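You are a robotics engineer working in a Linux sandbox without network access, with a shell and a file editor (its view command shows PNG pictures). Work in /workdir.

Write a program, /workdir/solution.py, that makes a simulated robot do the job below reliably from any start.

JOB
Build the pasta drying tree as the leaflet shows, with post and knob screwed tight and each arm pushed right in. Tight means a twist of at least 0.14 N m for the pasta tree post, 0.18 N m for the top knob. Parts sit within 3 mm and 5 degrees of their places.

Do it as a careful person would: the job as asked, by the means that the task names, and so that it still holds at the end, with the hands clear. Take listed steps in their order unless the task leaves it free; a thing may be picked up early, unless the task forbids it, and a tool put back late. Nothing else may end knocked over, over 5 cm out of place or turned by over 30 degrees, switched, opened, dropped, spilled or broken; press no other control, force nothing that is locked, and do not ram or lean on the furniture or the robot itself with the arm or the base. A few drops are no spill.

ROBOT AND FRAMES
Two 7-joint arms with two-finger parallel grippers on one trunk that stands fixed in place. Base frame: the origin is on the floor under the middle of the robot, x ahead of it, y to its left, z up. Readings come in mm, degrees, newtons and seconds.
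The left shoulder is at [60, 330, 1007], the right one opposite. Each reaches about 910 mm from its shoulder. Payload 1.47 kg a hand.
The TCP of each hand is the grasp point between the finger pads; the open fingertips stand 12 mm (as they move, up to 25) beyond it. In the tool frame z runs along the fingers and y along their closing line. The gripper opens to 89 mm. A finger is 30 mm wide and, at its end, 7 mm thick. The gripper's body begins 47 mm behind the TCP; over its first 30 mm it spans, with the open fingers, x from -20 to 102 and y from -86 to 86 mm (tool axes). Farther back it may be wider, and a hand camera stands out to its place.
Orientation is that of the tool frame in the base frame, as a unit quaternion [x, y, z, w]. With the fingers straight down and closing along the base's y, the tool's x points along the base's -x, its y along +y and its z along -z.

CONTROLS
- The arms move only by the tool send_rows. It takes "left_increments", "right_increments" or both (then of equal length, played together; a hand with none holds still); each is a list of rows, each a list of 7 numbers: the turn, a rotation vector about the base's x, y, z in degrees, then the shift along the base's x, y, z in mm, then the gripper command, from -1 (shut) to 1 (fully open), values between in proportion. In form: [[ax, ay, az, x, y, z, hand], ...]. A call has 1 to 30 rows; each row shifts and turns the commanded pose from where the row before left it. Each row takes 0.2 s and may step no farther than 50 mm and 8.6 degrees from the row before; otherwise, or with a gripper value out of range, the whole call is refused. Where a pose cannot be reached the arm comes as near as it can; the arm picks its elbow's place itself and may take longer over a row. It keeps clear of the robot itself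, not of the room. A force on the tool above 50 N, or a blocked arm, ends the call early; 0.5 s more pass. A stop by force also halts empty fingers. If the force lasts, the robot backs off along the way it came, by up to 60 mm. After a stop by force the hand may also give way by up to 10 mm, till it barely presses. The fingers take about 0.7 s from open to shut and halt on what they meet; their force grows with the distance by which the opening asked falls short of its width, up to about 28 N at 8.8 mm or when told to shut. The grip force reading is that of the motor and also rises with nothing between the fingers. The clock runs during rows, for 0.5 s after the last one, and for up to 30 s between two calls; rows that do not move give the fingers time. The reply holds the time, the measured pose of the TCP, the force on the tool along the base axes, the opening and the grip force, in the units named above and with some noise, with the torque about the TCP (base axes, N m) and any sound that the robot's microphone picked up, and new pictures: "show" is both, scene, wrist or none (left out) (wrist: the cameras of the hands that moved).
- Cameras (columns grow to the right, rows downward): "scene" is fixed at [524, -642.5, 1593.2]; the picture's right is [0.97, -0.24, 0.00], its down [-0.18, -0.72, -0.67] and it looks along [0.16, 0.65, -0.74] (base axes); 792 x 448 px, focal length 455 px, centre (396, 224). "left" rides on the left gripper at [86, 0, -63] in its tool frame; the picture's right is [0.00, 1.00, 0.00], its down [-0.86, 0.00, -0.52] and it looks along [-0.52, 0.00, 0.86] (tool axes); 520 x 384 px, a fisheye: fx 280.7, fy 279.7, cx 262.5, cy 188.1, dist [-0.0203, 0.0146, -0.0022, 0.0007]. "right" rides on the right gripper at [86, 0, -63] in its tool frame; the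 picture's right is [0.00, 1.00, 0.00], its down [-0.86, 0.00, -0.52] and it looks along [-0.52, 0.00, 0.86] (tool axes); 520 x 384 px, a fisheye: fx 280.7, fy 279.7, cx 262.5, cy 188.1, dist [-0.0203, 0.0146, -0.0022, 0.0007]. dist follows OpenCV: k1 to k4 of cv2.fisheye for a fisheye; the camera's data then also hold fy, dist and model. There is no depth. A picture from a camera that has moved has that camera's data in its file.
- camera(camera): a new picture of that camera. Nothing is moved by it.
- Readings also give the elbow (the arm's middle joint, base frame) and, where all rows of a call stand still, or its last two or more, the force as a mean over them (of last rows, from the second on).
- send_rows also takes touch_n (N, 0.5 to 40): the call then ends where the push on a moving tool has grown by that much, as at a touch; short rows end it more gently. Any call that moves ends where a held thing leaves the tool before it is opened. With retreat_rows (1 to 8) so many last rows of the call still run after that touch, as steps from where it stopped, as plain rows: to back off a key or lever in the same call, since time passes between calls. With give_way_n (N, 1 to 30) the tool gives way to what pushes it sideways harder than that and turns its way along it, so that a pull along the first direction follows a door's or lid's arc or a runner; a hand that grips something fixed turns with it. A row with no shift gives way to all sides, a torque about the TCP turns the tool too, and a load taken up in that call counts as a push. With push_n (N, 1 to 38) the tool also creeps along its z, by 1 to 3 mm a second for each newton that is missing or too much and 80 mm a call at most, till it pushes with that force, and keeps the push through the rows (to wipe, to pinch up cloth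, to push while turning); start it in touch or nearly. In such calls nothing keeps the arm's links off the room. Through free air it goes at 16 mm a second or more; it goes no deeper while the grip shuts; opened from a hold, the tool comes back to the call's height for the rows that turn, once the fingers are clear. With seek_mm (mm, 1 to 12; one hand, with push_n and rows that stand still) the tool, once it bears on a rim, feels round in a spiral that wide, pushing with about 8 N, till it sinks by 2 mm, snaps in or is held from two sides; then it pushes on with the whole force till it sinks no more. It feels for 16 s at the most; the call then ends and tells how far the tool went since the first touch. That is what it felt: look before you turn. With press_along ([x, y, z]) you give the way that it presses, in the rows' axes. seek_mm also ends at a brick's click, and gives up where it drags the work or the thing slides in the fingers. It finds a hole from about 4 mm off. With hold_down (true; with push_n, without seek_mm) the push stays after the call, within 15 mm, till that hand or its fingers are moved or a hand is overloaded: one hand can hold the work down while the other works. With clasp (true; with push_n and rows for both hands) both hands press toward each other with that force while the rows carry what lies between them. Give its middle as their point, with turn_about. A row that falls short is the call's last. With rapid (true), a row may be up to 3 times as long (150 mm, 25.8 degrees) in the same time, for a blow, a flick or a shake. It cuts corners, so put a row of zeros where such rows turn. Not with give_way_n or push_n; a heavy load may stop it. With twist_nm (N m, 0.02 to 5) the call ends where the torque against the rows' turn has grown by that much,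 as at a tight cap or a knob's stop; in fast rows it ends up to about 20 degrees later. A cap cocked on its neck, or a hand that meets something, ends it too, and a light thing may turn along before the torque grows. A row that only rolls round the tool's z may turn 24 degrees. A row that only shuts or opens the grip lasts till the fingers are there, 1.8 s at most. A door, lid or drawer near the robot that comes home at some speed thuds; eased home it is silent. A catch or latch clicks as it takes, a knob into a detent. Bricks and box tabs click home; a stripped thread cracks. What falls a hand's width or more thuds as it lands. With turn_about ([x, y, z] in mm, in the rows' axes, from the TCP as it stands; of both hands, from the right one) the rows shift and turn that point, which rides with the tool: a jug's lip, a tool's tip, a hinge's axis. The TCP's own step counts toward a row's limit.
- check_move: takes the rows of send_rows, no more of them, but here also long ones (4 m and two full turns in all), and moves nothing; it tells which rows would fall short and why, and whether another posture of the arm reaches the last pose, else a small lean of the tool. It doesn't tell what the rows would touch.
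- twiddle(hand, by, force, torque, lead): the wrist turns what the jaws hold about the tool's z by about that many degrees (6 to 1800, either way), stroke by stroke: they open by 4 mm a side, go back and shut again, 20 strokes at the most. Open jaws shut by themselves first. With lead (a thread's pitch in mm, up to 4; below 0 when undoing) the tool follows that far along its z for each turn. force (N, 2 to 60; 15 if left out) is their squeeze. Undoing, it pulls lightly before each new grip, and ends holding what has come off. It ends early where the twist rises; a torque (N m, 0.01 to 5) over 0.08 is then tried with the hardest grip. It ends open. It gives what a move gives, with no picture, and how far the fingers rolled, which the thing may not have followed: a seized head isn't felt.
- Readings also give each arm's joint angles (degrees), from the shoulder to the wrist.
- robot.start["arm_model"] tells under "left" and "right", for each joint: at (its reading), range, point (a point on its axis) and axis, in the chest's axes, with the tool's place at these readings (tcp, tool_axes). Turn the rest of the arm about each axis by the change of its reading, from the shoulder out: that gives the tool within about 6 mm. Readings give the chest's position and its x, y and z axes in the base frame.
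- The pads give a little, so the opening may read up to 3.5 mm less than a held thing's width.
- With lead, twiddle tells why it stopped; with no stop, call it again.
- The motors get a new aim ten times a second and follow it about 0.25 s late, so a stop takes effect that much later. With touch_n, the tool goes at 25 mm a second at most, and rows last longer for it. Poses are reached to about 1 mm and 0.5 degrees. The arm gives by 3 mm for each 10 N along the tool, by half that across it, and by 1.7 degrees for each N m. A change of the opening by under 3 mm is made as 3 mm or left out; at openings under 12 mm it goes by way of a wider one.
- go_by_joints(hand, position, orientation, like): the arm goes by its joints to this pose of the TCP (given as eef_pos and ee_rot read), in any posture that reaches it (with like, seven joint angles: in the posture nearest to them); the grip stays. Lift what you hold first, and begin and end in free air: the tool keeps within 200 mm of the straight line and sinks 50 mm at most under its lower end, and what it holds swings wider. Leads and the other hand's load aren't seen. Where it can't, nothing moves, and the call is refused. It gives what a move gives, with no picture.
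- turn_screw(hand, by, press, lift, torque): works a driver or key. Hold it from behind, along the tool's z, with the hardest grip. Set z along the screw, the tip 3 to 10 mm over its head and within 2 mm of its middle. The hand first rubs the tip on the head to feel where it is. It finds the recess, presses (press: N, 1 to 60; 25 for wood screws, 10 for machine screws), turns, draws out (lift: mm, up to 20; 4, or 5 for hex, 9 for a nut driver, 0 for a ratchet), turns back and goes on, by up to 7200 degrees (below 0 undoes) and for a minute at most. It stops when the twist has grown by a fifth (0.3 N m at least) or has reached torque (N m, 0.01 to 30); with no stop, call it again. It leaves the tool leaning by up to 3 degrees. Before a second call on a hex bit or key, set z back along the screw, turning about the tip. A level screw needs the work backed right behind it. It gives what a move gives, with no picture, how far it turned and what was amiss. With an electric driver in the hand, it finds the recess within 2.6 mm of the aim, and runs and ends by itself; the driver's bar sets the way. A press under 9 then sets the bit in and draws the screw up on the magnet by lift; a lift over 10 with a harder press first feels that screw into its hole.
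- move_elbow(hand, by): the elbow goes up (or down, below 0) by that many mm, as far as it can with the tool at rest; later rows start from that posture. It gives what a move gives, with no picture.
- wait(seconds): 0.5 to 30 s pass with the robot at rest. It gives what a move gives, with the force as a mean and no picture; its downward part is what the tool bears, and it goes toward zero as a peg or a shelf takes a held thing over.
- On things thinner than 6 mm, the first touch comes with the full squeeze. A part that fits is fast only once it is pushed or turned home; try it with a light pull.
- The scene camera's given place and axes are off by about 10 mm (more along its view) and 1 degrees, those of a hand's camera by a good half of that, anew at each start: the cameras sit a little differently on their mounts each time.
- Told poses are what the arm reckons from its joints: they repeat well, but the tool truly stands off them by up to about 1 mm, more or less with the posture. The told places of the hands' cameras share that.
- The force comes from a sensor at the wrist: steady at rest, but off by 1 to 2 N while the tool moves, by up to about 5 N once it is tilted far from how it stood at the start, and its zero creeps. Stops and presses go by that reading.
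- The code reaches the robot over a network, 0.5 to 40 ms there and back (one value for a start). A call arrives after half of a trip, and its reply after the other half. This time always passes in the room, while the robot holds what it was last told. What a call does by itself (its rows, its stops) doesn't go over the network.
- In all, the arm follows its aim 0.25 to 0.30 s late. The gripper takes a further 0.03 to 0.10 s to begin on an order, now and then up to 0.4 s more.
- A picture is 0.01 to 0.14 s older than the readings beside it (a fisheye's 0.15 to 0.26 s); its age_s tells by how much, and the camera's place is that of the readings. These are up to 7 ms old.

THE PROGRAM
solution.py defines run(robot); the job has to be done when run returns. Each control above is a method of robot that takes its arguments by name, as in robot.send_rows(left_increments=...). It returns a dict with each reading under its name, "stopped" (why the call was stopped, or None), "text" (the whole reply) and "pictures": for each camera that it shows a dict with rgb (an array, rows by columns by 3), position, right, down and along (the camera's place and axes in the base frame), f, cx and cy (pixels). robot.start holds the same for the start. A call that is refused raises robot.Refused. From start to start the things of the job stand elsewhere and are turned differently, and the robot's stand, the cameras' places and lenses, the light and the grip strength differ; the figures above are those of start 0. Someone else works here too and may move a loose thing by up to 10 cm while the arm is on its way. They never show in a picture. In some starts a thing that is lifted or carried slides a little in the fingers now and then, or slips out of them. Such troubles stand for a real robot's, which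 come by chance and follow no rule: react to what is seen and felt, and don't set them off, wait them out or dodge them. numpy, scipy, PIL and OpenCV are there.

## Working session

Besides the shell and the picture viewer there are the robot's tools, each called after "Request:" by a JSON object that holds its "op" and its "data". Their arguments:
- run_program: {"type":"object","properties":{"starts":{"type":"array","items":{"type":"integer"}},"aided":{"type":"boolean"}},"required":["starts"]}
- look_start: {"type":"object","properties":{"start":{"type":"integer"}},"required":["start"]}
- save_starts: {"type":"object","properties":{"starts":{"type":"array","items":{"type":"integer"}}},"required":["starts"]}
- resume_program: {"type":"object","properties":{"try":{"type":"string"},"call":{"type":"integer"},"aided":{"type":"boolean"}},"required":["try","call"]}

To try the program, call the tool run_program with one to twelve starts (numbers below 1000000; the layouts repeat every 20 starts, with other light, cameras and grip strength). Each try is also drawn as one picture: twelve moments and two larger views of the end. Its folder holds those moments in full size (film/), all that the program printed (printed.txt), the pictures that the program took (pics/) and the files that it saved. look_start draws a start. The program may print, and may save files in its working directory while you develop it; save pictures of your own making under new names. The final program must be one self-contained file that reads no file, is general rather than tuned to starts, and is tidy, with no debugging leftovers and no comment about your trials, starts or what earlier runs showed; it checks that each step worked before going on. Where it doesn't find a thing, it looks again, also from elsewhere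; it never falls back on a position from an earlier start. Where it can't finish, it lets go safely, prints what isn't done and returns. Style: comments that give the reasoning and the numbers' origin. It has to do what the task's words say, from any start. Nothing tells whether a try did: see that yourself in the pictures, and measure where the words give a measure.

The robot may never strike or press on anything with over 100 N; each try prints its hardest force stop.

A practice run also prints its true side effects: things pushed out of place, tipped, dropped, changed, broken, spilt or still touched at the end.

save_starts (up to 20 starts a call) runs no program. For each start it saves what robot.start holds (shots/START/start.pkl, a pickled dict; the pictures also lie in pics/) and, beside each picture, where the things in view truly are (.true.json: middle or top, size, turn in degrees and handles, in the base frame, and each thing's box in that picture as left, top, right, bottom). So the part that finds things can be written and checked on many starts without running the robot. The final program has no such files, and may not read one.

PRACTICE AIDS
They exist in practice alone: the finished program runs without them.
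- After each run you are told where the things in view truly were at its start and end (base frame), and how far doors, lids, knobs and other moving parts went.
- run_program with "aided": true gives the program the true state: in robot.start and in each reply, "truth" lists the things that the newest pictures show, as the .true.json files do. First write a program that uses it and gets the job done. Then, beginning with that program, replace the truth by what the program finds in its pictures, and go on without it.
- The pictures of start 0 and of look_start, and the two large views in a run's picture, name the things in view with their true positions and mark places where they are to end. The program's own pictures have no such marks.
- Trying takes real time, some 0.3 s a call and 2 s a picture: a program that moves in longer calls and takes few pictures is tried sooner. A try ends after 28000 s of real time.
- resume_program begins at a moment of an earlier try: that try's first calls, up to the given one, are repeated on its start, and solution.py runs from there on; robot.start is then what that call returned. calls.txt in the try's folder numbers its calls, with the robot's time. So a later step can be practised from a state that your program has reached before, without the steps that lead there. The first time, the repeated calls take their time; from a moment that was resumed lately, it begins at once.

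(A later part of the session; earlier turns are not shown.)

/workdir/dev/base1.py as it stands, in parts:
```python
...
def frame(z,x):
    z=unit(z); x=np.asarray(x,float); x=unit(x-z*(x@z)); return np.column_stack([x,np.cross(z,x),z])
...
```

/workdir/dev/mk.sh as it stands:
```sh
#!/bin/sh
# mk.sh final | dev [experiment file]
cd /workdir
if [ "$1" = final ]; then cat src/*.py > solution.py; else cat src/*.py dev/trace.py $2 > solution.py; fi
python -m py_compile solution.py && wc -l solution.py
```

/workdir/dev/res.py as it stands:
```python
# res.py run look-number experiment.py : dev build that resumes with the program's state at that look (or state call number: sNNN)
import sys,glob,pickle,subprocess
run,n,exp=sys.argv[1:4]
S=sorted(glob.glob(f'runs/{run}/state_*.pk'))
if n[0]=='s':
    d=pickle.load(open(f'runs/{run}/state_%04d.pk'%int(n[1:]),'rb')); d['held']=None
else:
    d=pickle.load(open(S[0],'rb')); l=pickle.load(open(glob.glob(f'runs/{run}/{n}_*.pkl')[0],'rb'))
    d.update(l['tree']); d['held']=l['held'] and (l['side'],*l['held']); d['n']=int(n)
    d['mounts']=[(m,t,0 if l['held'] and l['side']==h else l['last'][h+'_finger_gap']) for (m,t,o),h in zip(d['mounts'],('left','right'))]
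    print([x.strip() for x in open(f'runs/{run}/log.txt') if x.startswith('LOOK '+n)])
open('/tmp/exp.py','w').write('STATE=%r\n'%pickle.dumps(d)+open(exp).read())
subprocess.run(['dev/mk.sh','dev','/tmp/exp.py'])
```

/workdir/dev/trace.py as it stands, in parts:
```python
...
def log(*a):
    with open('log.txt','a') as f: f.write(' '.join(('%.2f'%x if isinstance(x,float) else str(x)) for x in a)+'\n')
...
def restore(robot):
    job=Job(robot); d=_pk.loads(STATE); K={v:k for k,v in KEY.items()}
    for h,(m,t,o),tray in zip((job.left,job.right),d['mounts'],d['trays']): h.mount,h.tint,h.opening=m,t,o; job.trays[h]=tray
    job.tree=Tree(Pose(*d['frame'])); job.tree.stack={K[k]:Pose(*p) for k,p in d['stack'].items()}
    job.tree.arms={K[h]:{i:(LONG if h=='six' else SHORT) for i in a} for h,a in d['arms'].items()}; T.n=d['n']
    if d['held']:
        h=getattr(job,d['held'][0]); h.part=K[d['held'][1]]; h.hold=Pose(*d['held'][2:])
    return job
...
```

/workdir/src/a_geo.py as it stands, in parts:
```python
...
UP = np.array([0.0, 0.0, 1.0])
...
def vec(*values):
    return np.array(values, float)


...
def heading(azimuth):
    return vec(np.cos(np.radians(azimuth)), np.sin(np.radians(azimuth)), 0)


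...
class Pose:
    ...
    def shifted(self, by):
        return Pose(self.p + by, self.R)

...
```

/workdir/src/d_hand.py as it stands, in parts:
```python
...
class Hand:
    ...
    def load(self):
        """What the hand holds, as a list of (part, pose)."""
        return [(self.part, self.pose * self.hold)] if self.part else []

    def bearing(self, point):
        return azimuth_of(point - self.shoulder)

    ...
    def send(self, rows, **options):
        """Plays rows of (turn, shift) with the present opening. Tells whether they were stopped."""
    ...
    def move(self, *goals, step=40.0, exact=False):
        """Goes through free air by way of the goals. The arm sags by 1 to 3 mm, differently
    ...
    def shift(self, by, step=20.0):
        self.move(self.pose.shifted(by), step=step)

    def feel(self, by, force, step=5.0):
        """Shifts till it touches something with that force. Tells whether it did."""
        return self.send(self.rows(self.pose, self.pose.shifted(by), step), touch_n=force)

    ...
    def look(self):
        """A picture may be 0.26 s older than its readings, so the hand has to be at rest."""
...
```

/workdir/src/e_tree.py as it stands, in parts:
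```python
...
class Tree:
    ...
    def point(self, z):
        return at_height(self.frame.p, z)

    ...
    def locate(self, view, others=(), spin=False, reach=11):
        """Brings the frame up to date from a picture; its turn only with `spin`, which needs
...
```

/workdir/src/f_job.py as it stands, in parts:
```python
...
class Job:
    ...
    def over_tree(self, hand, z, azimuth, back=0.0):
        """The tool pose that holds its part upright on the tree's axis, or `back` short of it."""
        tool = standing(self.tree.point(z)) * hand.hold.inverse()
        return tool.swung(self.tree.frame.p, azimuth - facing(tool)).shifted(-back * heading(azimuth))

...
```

Request:
{"op": "resume_program", "data": {"try": "020_start5", "call": 68, "aided": true}}

```text
start 5: the program ran to its end; ended at 182 s after 43 calls; force stops 0; side effects: pasta post is still touched; picture: runs/021_start5/film.png
truly, at the start (base frame, mm): pasta tree foot middle [648.0, 33.0, 761.0], turned -95.0 degrees; six-sided hub middle [586.0, -176.0, 757.0], turned -90.0 degrees; long drying arm middle [686.0, 462.0, 761.0], turned 1.0 degrees; long drying arm middle [686.0, 427.0, 761.0], turned 1.0 degrees; long drying arm middle [687.0, 392.0, 761.0], turned 1.0 degrees; long drying arm middle [687.0, 357.0, 761.0], turned 1.0 degrees; long drying arm middle [688.0, 322.0, 761.0], turned 1.0 degrees; long drying arm middle [689.0, 287.0, 761.0], turned 1.0 degrees; square hub middle [686.0, -175.0, 757.0], turned -90.0 degrees; short drying arm middle [622.0, -271.0, 761.0], turned 0.0 degrees; short drying arm middle [622.0, -306.0, 761.0], turned 0.0 degrees; short drying arm middle [622.0, -341.0, 761.0], turned 0.0 degrees; short drying arm middle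 [623.0, -376.0, 761.0], turned 0.0 degrees; spacer sleeve middle [781.0, -174.0, 766.0], turned -90.0 degrees; pasta tree post middle [689.0, 241.0, 766.0], turned -89.0 degrees; top knob middle [782.0, -264.0, 761.0], turned -90.0 degrees
truly, at the end (base frame, mm): pasta tree foot middle [634.0, 43.0, 761.0], turned -94.0 degrees; six-sided hub middle [586.0, -176.0, 757.0], turned -90.0 degrees; long drying arm middle [686.0, 462.0, 761.0], turned 1.0 degrees; long drying arm middle [686.0, 427.0, 761.0], turned 1.0 degrees; long drying arm middle [687.0, 392.0, 761.0], turned 1.0 degrees; long drying arm middle [687.0, 357.0, 761.0], turned 1.0 degrees; long drying arm middle [688.0, 322.0, 761.0], turned 1.0 degrees; long drying arm middle [689.0, 287.0, 761.0], turned 1.0 degrees; square hub middle [686.0, -175.0, 757.0], turned -90.0 degrees; short drying arm middle [622.0, -271.0, 761.0], turned 0.0 degrees; short drying arm middle [622.0, -306.0, 761.0], turned 0.0 degrees; short drying arm middle [622.0, -341.0, 761.0], turned 0.0 degrees; short drying arm middle [623.0, -376.0, 761.0], turned 0.0 degrees; spacer sleeve middle [781.0, -174.0, 766.0], turned -90.0 degrees; pasta tree post middle [650.0, 31.0, 923.0], turned -106.0 degrees; top knob middle [782.0, -264.0, 761.0], turned -90.0 degrees
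```

```bash
cd /workdir; cut -c1-330 runs/021_start5/log.txt | grep -v "^   experiment.shift" | head -70
```

```text
LOOK 015_experiment t84 call 2
   held-true [ 0.7 -0.2 -0.2] ztop [815.0, 1075.0] tilt 1 yaw -114.00
   TRUE foot [648  33 761] y-95 t0; post [550  82 945] y-114 t1;
   locate True by [0.1 0.1] 0.0 err [0.5 0.4] False s 0.98
   experiment.move l t87 [642.4  37.2 884.2] az-26.8 F [ 0.3  0.3 -0.7] Tz-0.05 g25.5 J 63 68 -45 116 12 -77 39 
   experiment.move l t88 [641.2  36.9 885.2] az-26.8 F [ 0.4  0.5 -0.6] Tz-0.09 g25.5 J 63 68 -45 116 12 -77 39 
   experiment.feel l t90 [641.3  36.7 877.7] az-26.8 F [ 0.2  0.1 -1. ] Tz-0.03 g25.5 J 62 69 -44 115 13 -77 39 STOP stopped in row 7 (left hand): the force on the tool changed 
AT (0, 0) [648.2  33.2 909.8]
   experiment. l t92 [640.9  36.4 871.1] az-27.0 F [0.5 0.  0. ] Tz-0.07 g25.5 J 62 70 -43 115 13 -77 38 STOP stopped in row 2 (left hand): it sank and bears again, or is
time: 92.3
left_eef_pos: [640.9, 36.4, 871.1]
left_ee_rot: [0.688, -0.165, 0.688, 0.165]
left_ft_force: [0.5, 0.0, 0.0]
left_mean force: [-1.16, 0.71, 4.25]
left_torque: [0.02, 0.01, -0.07]
left_finger_gap: 25.5
left_grasp_force: 28.0
left_joint angles: [62.2, 70.2, -43.7, 115.2, 13.5, -77.5, 38.9]
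left_elbow: [227.0, 92.0, 1071.0]
right_eef_pos: [540.1, -479.9, 1084.5]
right_ee_rot: [0.963, -0.002, 0.268, -0.002]
right_ft_force: [1.2, -0.2, -0.2]
right_mean force: [1.08, -0.12, -0.14]
right_tor
AFTER [647.8  32.9 903.2]
LOOK 016_experiment t93 call 8
   held-true [-0.3 -0.2  0.2] ztop [773.0, 1033.0] tilt 0 yaw -113.00
   TRUE foot [648  33 761] y-95 t0; post [648  33 903] y-113 t0;
   experiment.move l t96 [643.3  37.2 884.8] az-27.0 F [ 0.2  0.5 -0.7] Tz-0.06 g25.5 J 62 68 -45 116 12 -76 39 
   experiment.feel l t97 [643.6  37.  879.8] az-27.0 F [0.6 0.1 0.4] Tz-0.06 g25.5 J 62 69 -44 115 12 -77 39 STOP stopped in row 7 (left hand): the force on the tool changed 
AT (1.5, 0) [650.5  33.5 911.9]
   experiment. l t102 [639.4  37.  870.9] az-26.9 F [ 0.4 -0.4  0.6] Tz-0.01 g25.5 J 61 70 -43 115 13 -78 38 STOP stopped in row 2 (left hand): it sank and bears again, or is
time: 102.2
left_eef_pos: [639.4, 37.0, 870.9]
left_ee_rot: [0.685, -0.164, 0.691, 0.165]
left_ft_force: [0.4, -0.4, 0.6]
left_mean force: [-0.91, 0.78, 5.75]
left_torque: [0.05, 0.04, -0.01]
left_finger_gap: 25.5
left_grasp_force: 27.7
left_joint angles: [61.9, 70.2, -43.2, 115.1, 13.8, -78.2, 38.4]
left_elbow: [228.1, 92.0, 1070.1]
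right_eef_pos: [540.1, -479.9, 1084.5]
right_ee_rot: [0.963, -0.002, 0.268, -0.002]
right_ft_force: [1.2, -0.1, 0.3]
right_mean force: [1.14, -0.09, 0.15]
right_tor
AFTER [646.1  33.6 903.1]
LOOK 017_experiment t102 call 14
   held-true [ 0.  -0.4  0.1] ztop [773.0, 1033.0] tilt 0 yaw -112.00
   TRUE foot [646  34 761] y-95 t0; post [646  34 903] y-112 t0;
   experiment.move l t105 [639.8  37.  884.1] az-26.8 F [ 0.4  0.5 -0.6] Tz-0.07 g25.5 J 62 67 -44 116 12 -77 38 
   experiment.move l t106 [640.1  36.1 884.9] az-26.9 F [ 0.3  0.4 -0.7] Tz-0.06 g25.5 J 62 67 -44 116 12 -77 38 
   experiment.move l t107 [640.4  37.3 884.9] az-26.4 F [ 0.1  0.7 -0.6] Tz-0.09 g25.5 J 62 68 -44 116 13 -77 38 
   experiment.feel l t109 [640.3  37.6 878.2] az-26.5 F [ 0.1  0.3 -0.3] Tz-0.08 g25.5 J 62 68 -43 116 13 -77 38 STOP stopped in row 7 (left hand): the force on the tool changed 
AT (-1.5, 0) [647.1  34.3 910.4]
   experiment. l t124 [629.7  40.8 870.2] az-26.8 F [ 0.1 -5.6  7.6] Tz-0.16 g25.3 J 61 69 -41 116 14 -80 36 
time: 124.2
left_eef_pos: [629.7, 40.8, 870.2]
left_ee_rot: [0.68, -0.161, 0.695, 0.166]
left_ft_force: [0.1, -5.6, 7.6]
left_mean force: [0.69, 0.27, 6.71]
left_torque: [-0.12, -0.27, -0.16]
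left_finger_gap: 25.3
left_grasp_force: 27.9
left_joint angles: [61.2, 69.2, -41.0, 116.7, 14.7, -80.4, 36.5]
left_elbow: [228.9, 94.1, 1074.0]
right_eef_pos: [539.9, -480.1, 1084.5]
right_ee_rot: [0.963, -0.002, 0.268, -0.002]
right_ft_force: [1.6, -0.1, 0.3]
```

```bash
cd /workdir; cat > dev/e17.py <<'E'
def experiment(robot):
    j=restore(robot); h=j.left; az=h.bearing(j.tree.frame.p)
    for off in ((0,0),(1.5,0),(-1.5,0),(0,1.5),(0,-1.5),(2,-2),(-2,-2),(-2,2),(2,2)):
        h.move(j.over_tree(h,945,az),j.over_tree(h,945,az,back=110)); j.tree.locate(h.look(),h.load)
        h.move(j.over_tree(h,945,az),j.over_tree(h,917,az).shifted(vec(*off,0)),step=20,exact=True)
        h.feel(-18*UP,3,step=1.5)
        log('AT',off,h.load[0][1].p-j.tree.point(0))
        for r in (1.5,2.5,3.5):
            if h.load[0][1].p[2]<905.5: break
            path=[vec(0,0,0)]+[r*heading(a)-2*UP for a in range(0,361,45)]+[-2*UP]
            h.send([np.r_[0,0,0,d] for d in np.diff(path,axis=0)])
            h.feel(-(h.load[0][1].p[2]-899)*UP,3,step=1.5)
            log('AFTER',r,h.load[0][1].p-j.tree.point(0))
        h.shift(20*UP,step=5)
E
python dev/res.py 020_start5 014 dev/e17.py
```

```text
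1291 solution.py
['LOOK 014_set_post t83 call 68']
```

Request:
{"op": "resume_program", "data": {"try": "020_start5", "call": 68, "aided": true}}

```text
start 5: the program ran to its end; ended at 208 s after 87 calls; force stops 0; side effects: pasta post is still touched; picture: runs/022_start5/film.png
truly, at the start (base frame, mm): pasta tree foot middle [648.0, 33.0, 761.0], turned -95.0 degrees; six-sided hub middle [586.0, -176.0, 757.0], turned -90.0 degrees; long drying arm middle [686.0, 462.0, 761.0], turned 1.0 degrees; long drying arm middle [686.0, 427.0, 761.0], turned 1.0 degrees; long drying arm middle [687.0, 392.0, 761.0], turned 1.0 degrees; long drying arm middle [687.0, 357.0, 761.0], turned 1.0 degrees; long drying arm middle [688.0, 322.0, 761.0], turned 1.0 degrees; long drying arm middle [689.0, 287.0, 761.0], turned 1.0 degrees; square hub middle [686.0, -175.0, 757.0], turned -90.0 degrees; short drying arm middle [622.0, -271.0, 761.0], turned 0.0 degrees; short drying arm middle [622.0, -306.0, 761.0], turned 0.0 degrees; short drying arm middle [622.0, -341.0, 761.0], turned 0.0 degrees; short drying arm middle [623.0, -376.0, 761.0], turned 0.0 degrees; spacer sleeve middle [781.0, -174.0, 766.0], turned -90.0 degrees; pasta tree post middle [689.0, 241.0, 766.0], turned -89.0 degrees; top knob middle [782.0, -264.0, 761.0], turned -90.0 degrees
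truly, at the end (base frame, mm): pasta tree foot middle [638.0, 43.0, 761.0], turned -94.0 degrees; six-sided hub middle [586.0, -176.0, 757.0], turned -90.0 degrees; long drying arm middle [686.0, 462.0, 761.0], turned 1.0 degrees; long drying arm middle [686.0, 427.0, 761.0], turned 1.0 degrees; long drying arm middle [687.0, 392.0, 761.0], turned 1.0 degrees; long drying arm middle [687.0, 357.0, 761.0], turned 1.0 degrees; long drying arm middle [688.0, 322.0, 761.0], turned 1.0 degrees; long drying arm middle [689.0, 287.0, 761.0], turned 1.0 degrees; square hub middle [686.0, -175.0, 757.0], turned -90.0 degrees; short drying arm middle [622.0, -271.0, 761.0], turned 0.0 degrees; short drying arm middle [622.0, -306.0, 761.0], turned 0.0 degrees; short drying arm middle [622.0, -341.0, 761.0], turned 0.0 degrees; short drying arm middle [623.0, -376.0, 761.0], turned 0.0 degrees; spacer sleeve middle [781.0, -174.0, 766.0], turned -90.0 degrees; pasta tree post middle [641.0, 45.0, 930.0], turned -107.0 degrees; top knob middle [782.0, -264.0, 761.0], turned -90.0 degrees
```

```bash
cd /workdir; grep -E "^AT|AFTER|TRUE|locate|experiment\. " runs/022_start5/log.txt | cut -c1-110
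```

```text
   TRUE foot [648  33 761] y-95 t0; post [551  84 945] y-114 t1;
   locate True by [-0.1  0.4] 0.0 err [0.3 0.7] False s 0.97
AT (0, 0) [ -0.1  -0.7 903.2]
   TRUE foot [646  34 761] y-95 t0; post [550  83 944] y-113 t0;
   locate True by [-2.   0.9] 0.0 err [0.3 0.6] False s 0.98
AT (1.5, 0) [  0.9  -0.4 910.1]
   experiment. l t101 [640.8  37.6 876.5] az-27.0 F [-2.  -0.7 -0.7] Tz-0.05 g25.5 J 62 69 -44 115 12 -77 39 
AFTER 1.50 [ -0.1   0.2 903.2]
   TRUE foot [646  36 761] y-95 t0; post [549  84 945] y-112 t1;
   locate True by [0.7 2. ] 0.0 err [1.  0.6] False s 0.97
AT (-1.5, 0) [ -1.5  -0.4 903.2]
   TRUE foot [644  40 761] y-97 t0; post [549  86 945] y-111 t0;
   locate True by [-2.   3.5] 0.0 err [1.  0.1] False s 0.96
AT (0, 1.5) [ -0.2   0.7 910. ]
   experiment. l t125 [638.   43.9 876.2] az-26.7 F [ 0.9 -1.8 -0.8] Tz-0.11 g25.5 J 61 68 -42 116 12 -78 38 
AFTER 1.50 [ -0.8  -0.1 903.1]
   TRUE foot [644  44 761] y-97 t0; post [547  89 945] y-112 t0;
   locate True by [0.  4.4] 0.0 err [1.  0.4] False s 0.95
AT (0, -1.5) [ -0.6  -0.6 903.1]
   TRUE foot [643  43 761] y-96 t0; post [548  94 945] y-112 t1;
   locate True by [-1.5 -1.3] 0.0 err [0.5 0.1] False s 0.97
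AT (2, -2) [  1.7  -1.6 909.5]
   experiment. l t147 [638.2  44.3 876.2] az-26.7 F [-0.1  1.2 -0.3] Tz-0.02 g25.5 J 60 67 -42 116 11 -78 36 
AFTER 1.50 [ -0.2  -0.9 903.4]
   TRUE foot [642  42 761] y-96 t0; post [545  92 945] y-110 t1;
   locate True by [-0.7 -0.4] 0.0 err [0.8 0.7] False s 0.93
AT (-2, -2) [ -1.8  -2.3 912.1]
   experiment. l t160 [634.9  44.8 877.9] az-26.8 F [2.5 0.7 0.2] Tz-0.06 g25.3 J 59 67 -40 117 12 -80 35 
AFTER 1.50 [ -1.2  -1.5 910.1]
   experiment. l t163 [634.8  44.7 876. ] az-26.8 F [ 0.9  1.6 -0.2] Tz-0.12 g25.5 J 59 67 -40 117 11 -79 35 
AFTER 2.50 [ -0.5  -0.8 903.2]
   TRUE foot [639  40 761] y-94 t0; post [544  93 945] y-109 t0;
   locate True by [-2.9 -2.5] 0.0 err [0.9 0.2] False s 0.94
AT (-2, 2) [ -1.9   2.9 912.2]
   experiment. l t177 [631.6  45.9 879.9] az-26.8 F [-0.3  0.9  4.4] Tz-0.07 g25.3 J 59 65 -39 118 11 -80 34 
AFTER 1.50 [ -1.7   2.7 912.1]
   experiment. l t181 [631.6  45.6 878.3] az-27.0 F [ 1.3 -1.5  0.3] Tz-0.04 g25.3 J 58 65 -39 118 11 -80 34 
AFTER 2.50 [ -1.3   2.2 910.6]
   experiment. l t184 [631.4  45.5 876.6] az-27.1 F [ 0.6 -1.   0. ] Tz-0.06 g25.3 J 58 65 -38 117 11 -80 33 
AFTER 3.50 [ -0.8   0.3 903.4]
   TRUE foot [638  43 761] y-94 t0; post [541  90 945] y-108 t0;
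   locate True by [-1.1  2.8] 0.0 err [0.8 0. ] False s 0.97
AT (2, 2) [  2.1   2.7 911.9]
   experiment. l t198 [634.8  48.8 879.8] az-26.7 F [1.1 0.8 3.6] Tz-0.07 g25.3 J 57 65 -38 117 10 -80 32 
AFTER 1.50 [  2.4   2.4 912. ]
   experiment. l t202 [634.9  48.  879.7] az-26.9 F [1.1 0.  3.4] Tz-0.06 g25.3 J 57 65 -37 117 10 -80 32 
AFTER 2.50 [  2.1   1.6 911.9]
   experiment. l t205 [633.3  47.8 878.1] az-27.0 F [-0.2 -2.1  2. ] Tz-0.08 g25.3 J 56 64 -37 117 10 -81 32 
AFTER 3.50 [  1.5   2.  910.2]
```

```bash
cd /workdir; grep -rhoE "stopped in row [0-9]+ \((left|right) hand\): .{0,140}" runs/*/printed.txt runs/*/log.txt runs/*/calls.txt 2>/dev/null | sed -E 's/stopped in row [0-9]+ \((left|right) hand\): //; s/[0-9.]+/N/g' | cut -c1-130 | sort | uniq -c | sort -rn | head -20; grep -rhE "left the|leaves|slip" runs/01[67]_*/*.txt | head -5 | cut -c1-300; grep -E "TRUE|STOP" runs/020_start1/log.txt | sed -n 1,60p | cut -c1-120 | tail -32
```

```text
     37 the torque grew by the amount
     32 the force on the tool changed 
     16 the torque grew by the amount 
     16 the force on the tool changed
     15 the force on the tool changed by as much as was asked; the commanded pose now lies on the row's line, as far along as the tool got
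      9 the torque grew by the amount asked; the commanded pose is now the measured one
      5 it sank and bears again, or is
      4 the torque grew by the amoun
      2 the held thing left the tool; the commanded pose is now the measured one
      2 the arm was blocked; the commanded pose is now the measured one
      1 the force on the tool change
 r at [ 634.4 -336.3  833.6] e [ 0.4 -0.3  0.6] a [0.  0.1 0.3] F [-1.1, -0.1, 1.0] T [0.0, -0.05, 0.01] gap 0.0 19.7 J [-16, 22, 18, 135, 10, -17, -16] t 173.8 stopped in row 3 (right hand): the held thing left the tool; the commanded pose is now the measured one
 r at [ 788.2 -217.4  834.7] e [ 0.2  0.6 -1.3] a [ 0.2 -0.1 -0. ] F [-0.2, -0.6, 0.1] T [0.06, -0.07, 0.02] gap 0.0 22.5 J [3, 43, 7, 95, 12, 1, -20] t 112.3 stopped in row 3 (right hand): the held thing left the tool; the commanded pose is now the measured one
   TRUE foot [724  61 761] y-99 t0; post [724  61 903] y-108 t0;
   stroke.swing l t106 [ 724.    61.1 1005.2] az-37.7 F [-0.1  0.9  1.2] Tz0.02 g15.7 J 16 26 5 89 14 31 -27 STOP stoppe
   TRUE foot [724  61 761] y-99 t0; post [724  61 903] y176 t0;
   stroke.swing l t140 [ 723.8   61.5 1004.3] az-27.3 F [-0.1  0.8  1.2] Tz0.01 g15.7 J 20 25 0 92 6 27 -10 STOP stopped
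   TRUE foot [724  62 761] y-99 t0; post [724  62 902] y51 t0;
   stroke.swing l t171 [ 723.9   62.  1004.3] az-24.3 F [-0.2 -0.1  1.1] Tz-0.03 g16.0 J 21 25 0 92 2 27 -4 STOP stopped
   TRUE foot [724  62 761] y-99 t0; post [724  62 902] y-71 t0;
   stroke.swing l t207 [ 723.5   61.9 1004.6] az-26.1 F [-0.7  0.5  0.5] Tz0.00 g15.7 J 18 25 4 92 2 27 -6 STOP stopped 
   TRUE foot [724  62 761] y-99 t0; post [724  62 902] y165 t0;
   stroke.swing l t241 [ 723.6   61.8 1003.7] az-25.7 F [-0.5  0.   1.1] Tz-0.02 g15.7 J 17 25 5 92 0 27 -4 STOP stopped
   TRUE foot [724  62 761] y-99 t0; post [724  62 901] y42 t0;
   stroke.swing l t277 [ 724.1   62.6 1003.5] az-28.0 F [-1.2 -0.8  0.7] Tz-0.02 g15.7 J 14 25 8 91 1 28 -8 STOP stopped
   TRUE foot [724  62 761] y-99 t0; post [724  62 901] y-84 t0;
   stroke.swing l t308 [ 724.4   61.9 1004.1] az-16.1 F [-0.3  0.4  1.4] Tz-0.03 g16.0 J 22 25 0 91 -7 28 12 STOP stoppe
   TRUE foot [724  62 761] y-99 t0; post [724  62 900] y161 t0;
   stroke.swing l t340 [ 723.7   61.8 1003.2] az-27.7 F [0.3 0.5 1.1] Tz-0.01 g16.0 J 13 25 9 91 0 28 -6 STOP stopped in
   TRUE foot [724  62 761] y-99 t0; post [724  62 900] y37 t0;
   stroke.swing l t375 [ 723.4   61.8 1002.8] az-30.1 F [-0.1  0.3  1.2] Tz-0.01 g15.7 J 10 25 12 92 0 27 -10 STOP stopp
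   TRUE foot [724  62 761] y-99 t0; post [724  62 899] y-90 t0;
   stroke.swing l t407 [ 723.5   62.2 1002.8] az-20.7 F [ 0.3 -0.1  1.1] Tz-0.02 g15.7 J 17 25 5 92 -6 27 5 STOP stopped
   TRUE foot [724  62 761] y-99 t0; post [724  62 899] y151 t0;
   stroke.swing l t439 [ 723.5   62.  1002.9] az-17.4 F [ 0.3 -0.2  1.8] Tz0.00 g15.7 J 19 25 3 92 -8 27 11 STOP stopped
   TRUE foot [724  62 761] y-99 t0; post [724  62 899] y36 t0;
   stroke.swing l t472 [ 723.1   62.1 1002.8] az-20.7 F [0.  0.5 0.9] Tz-0.06 g15.7 J 17 25 5 92 -6 27 6 STOP stopped in
   TRUE foot [723  62 761] y-99 t0; post [723  62 898] y-82 t0;
   stroke.swing l t483 [ 723.4   62.1 1002.1] az-35.6 F [ 0.2 -0.2  1.4] Tz-0.04 g15.7 J 6 26 17 91 2 29 -18 STOP stoppe
   TRUE foot [723  62 761] y-99 t0; post [723  62 898] y-93 t0;
   TRUE foot [723  62 761] y-99 t0; six- [ 663   26 1050] y-59 t0; post [723  62 898] y-93 t0;
   TRUE foot [723  62 761] y-99 t0; six- [723  62 931] y-59 t0; post [723  62 898] y-93 t0;
   TRUE foot [723  62 761] y-99 t0; six- [723  62 931] y-59 t0; spac [ 663   26 1058] y-72 t1; post [723  62 898] y-93 t
   lower.feel r t565 [ 724.6   62.  1062.3] az30.7 F [-3.5  0.5  1.1] Tz-0.24 g27.2 J 48 32 -22 82 27 19 -17 STOP stoppe
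   lower.feel r t566 [ 724.5   61.8 1062.1] az30.7 F [-2.4  0.2  0.8] Tz-0.17 g27.2 J 48 32 -22 82 26 20 -17 STOP stoppe
```

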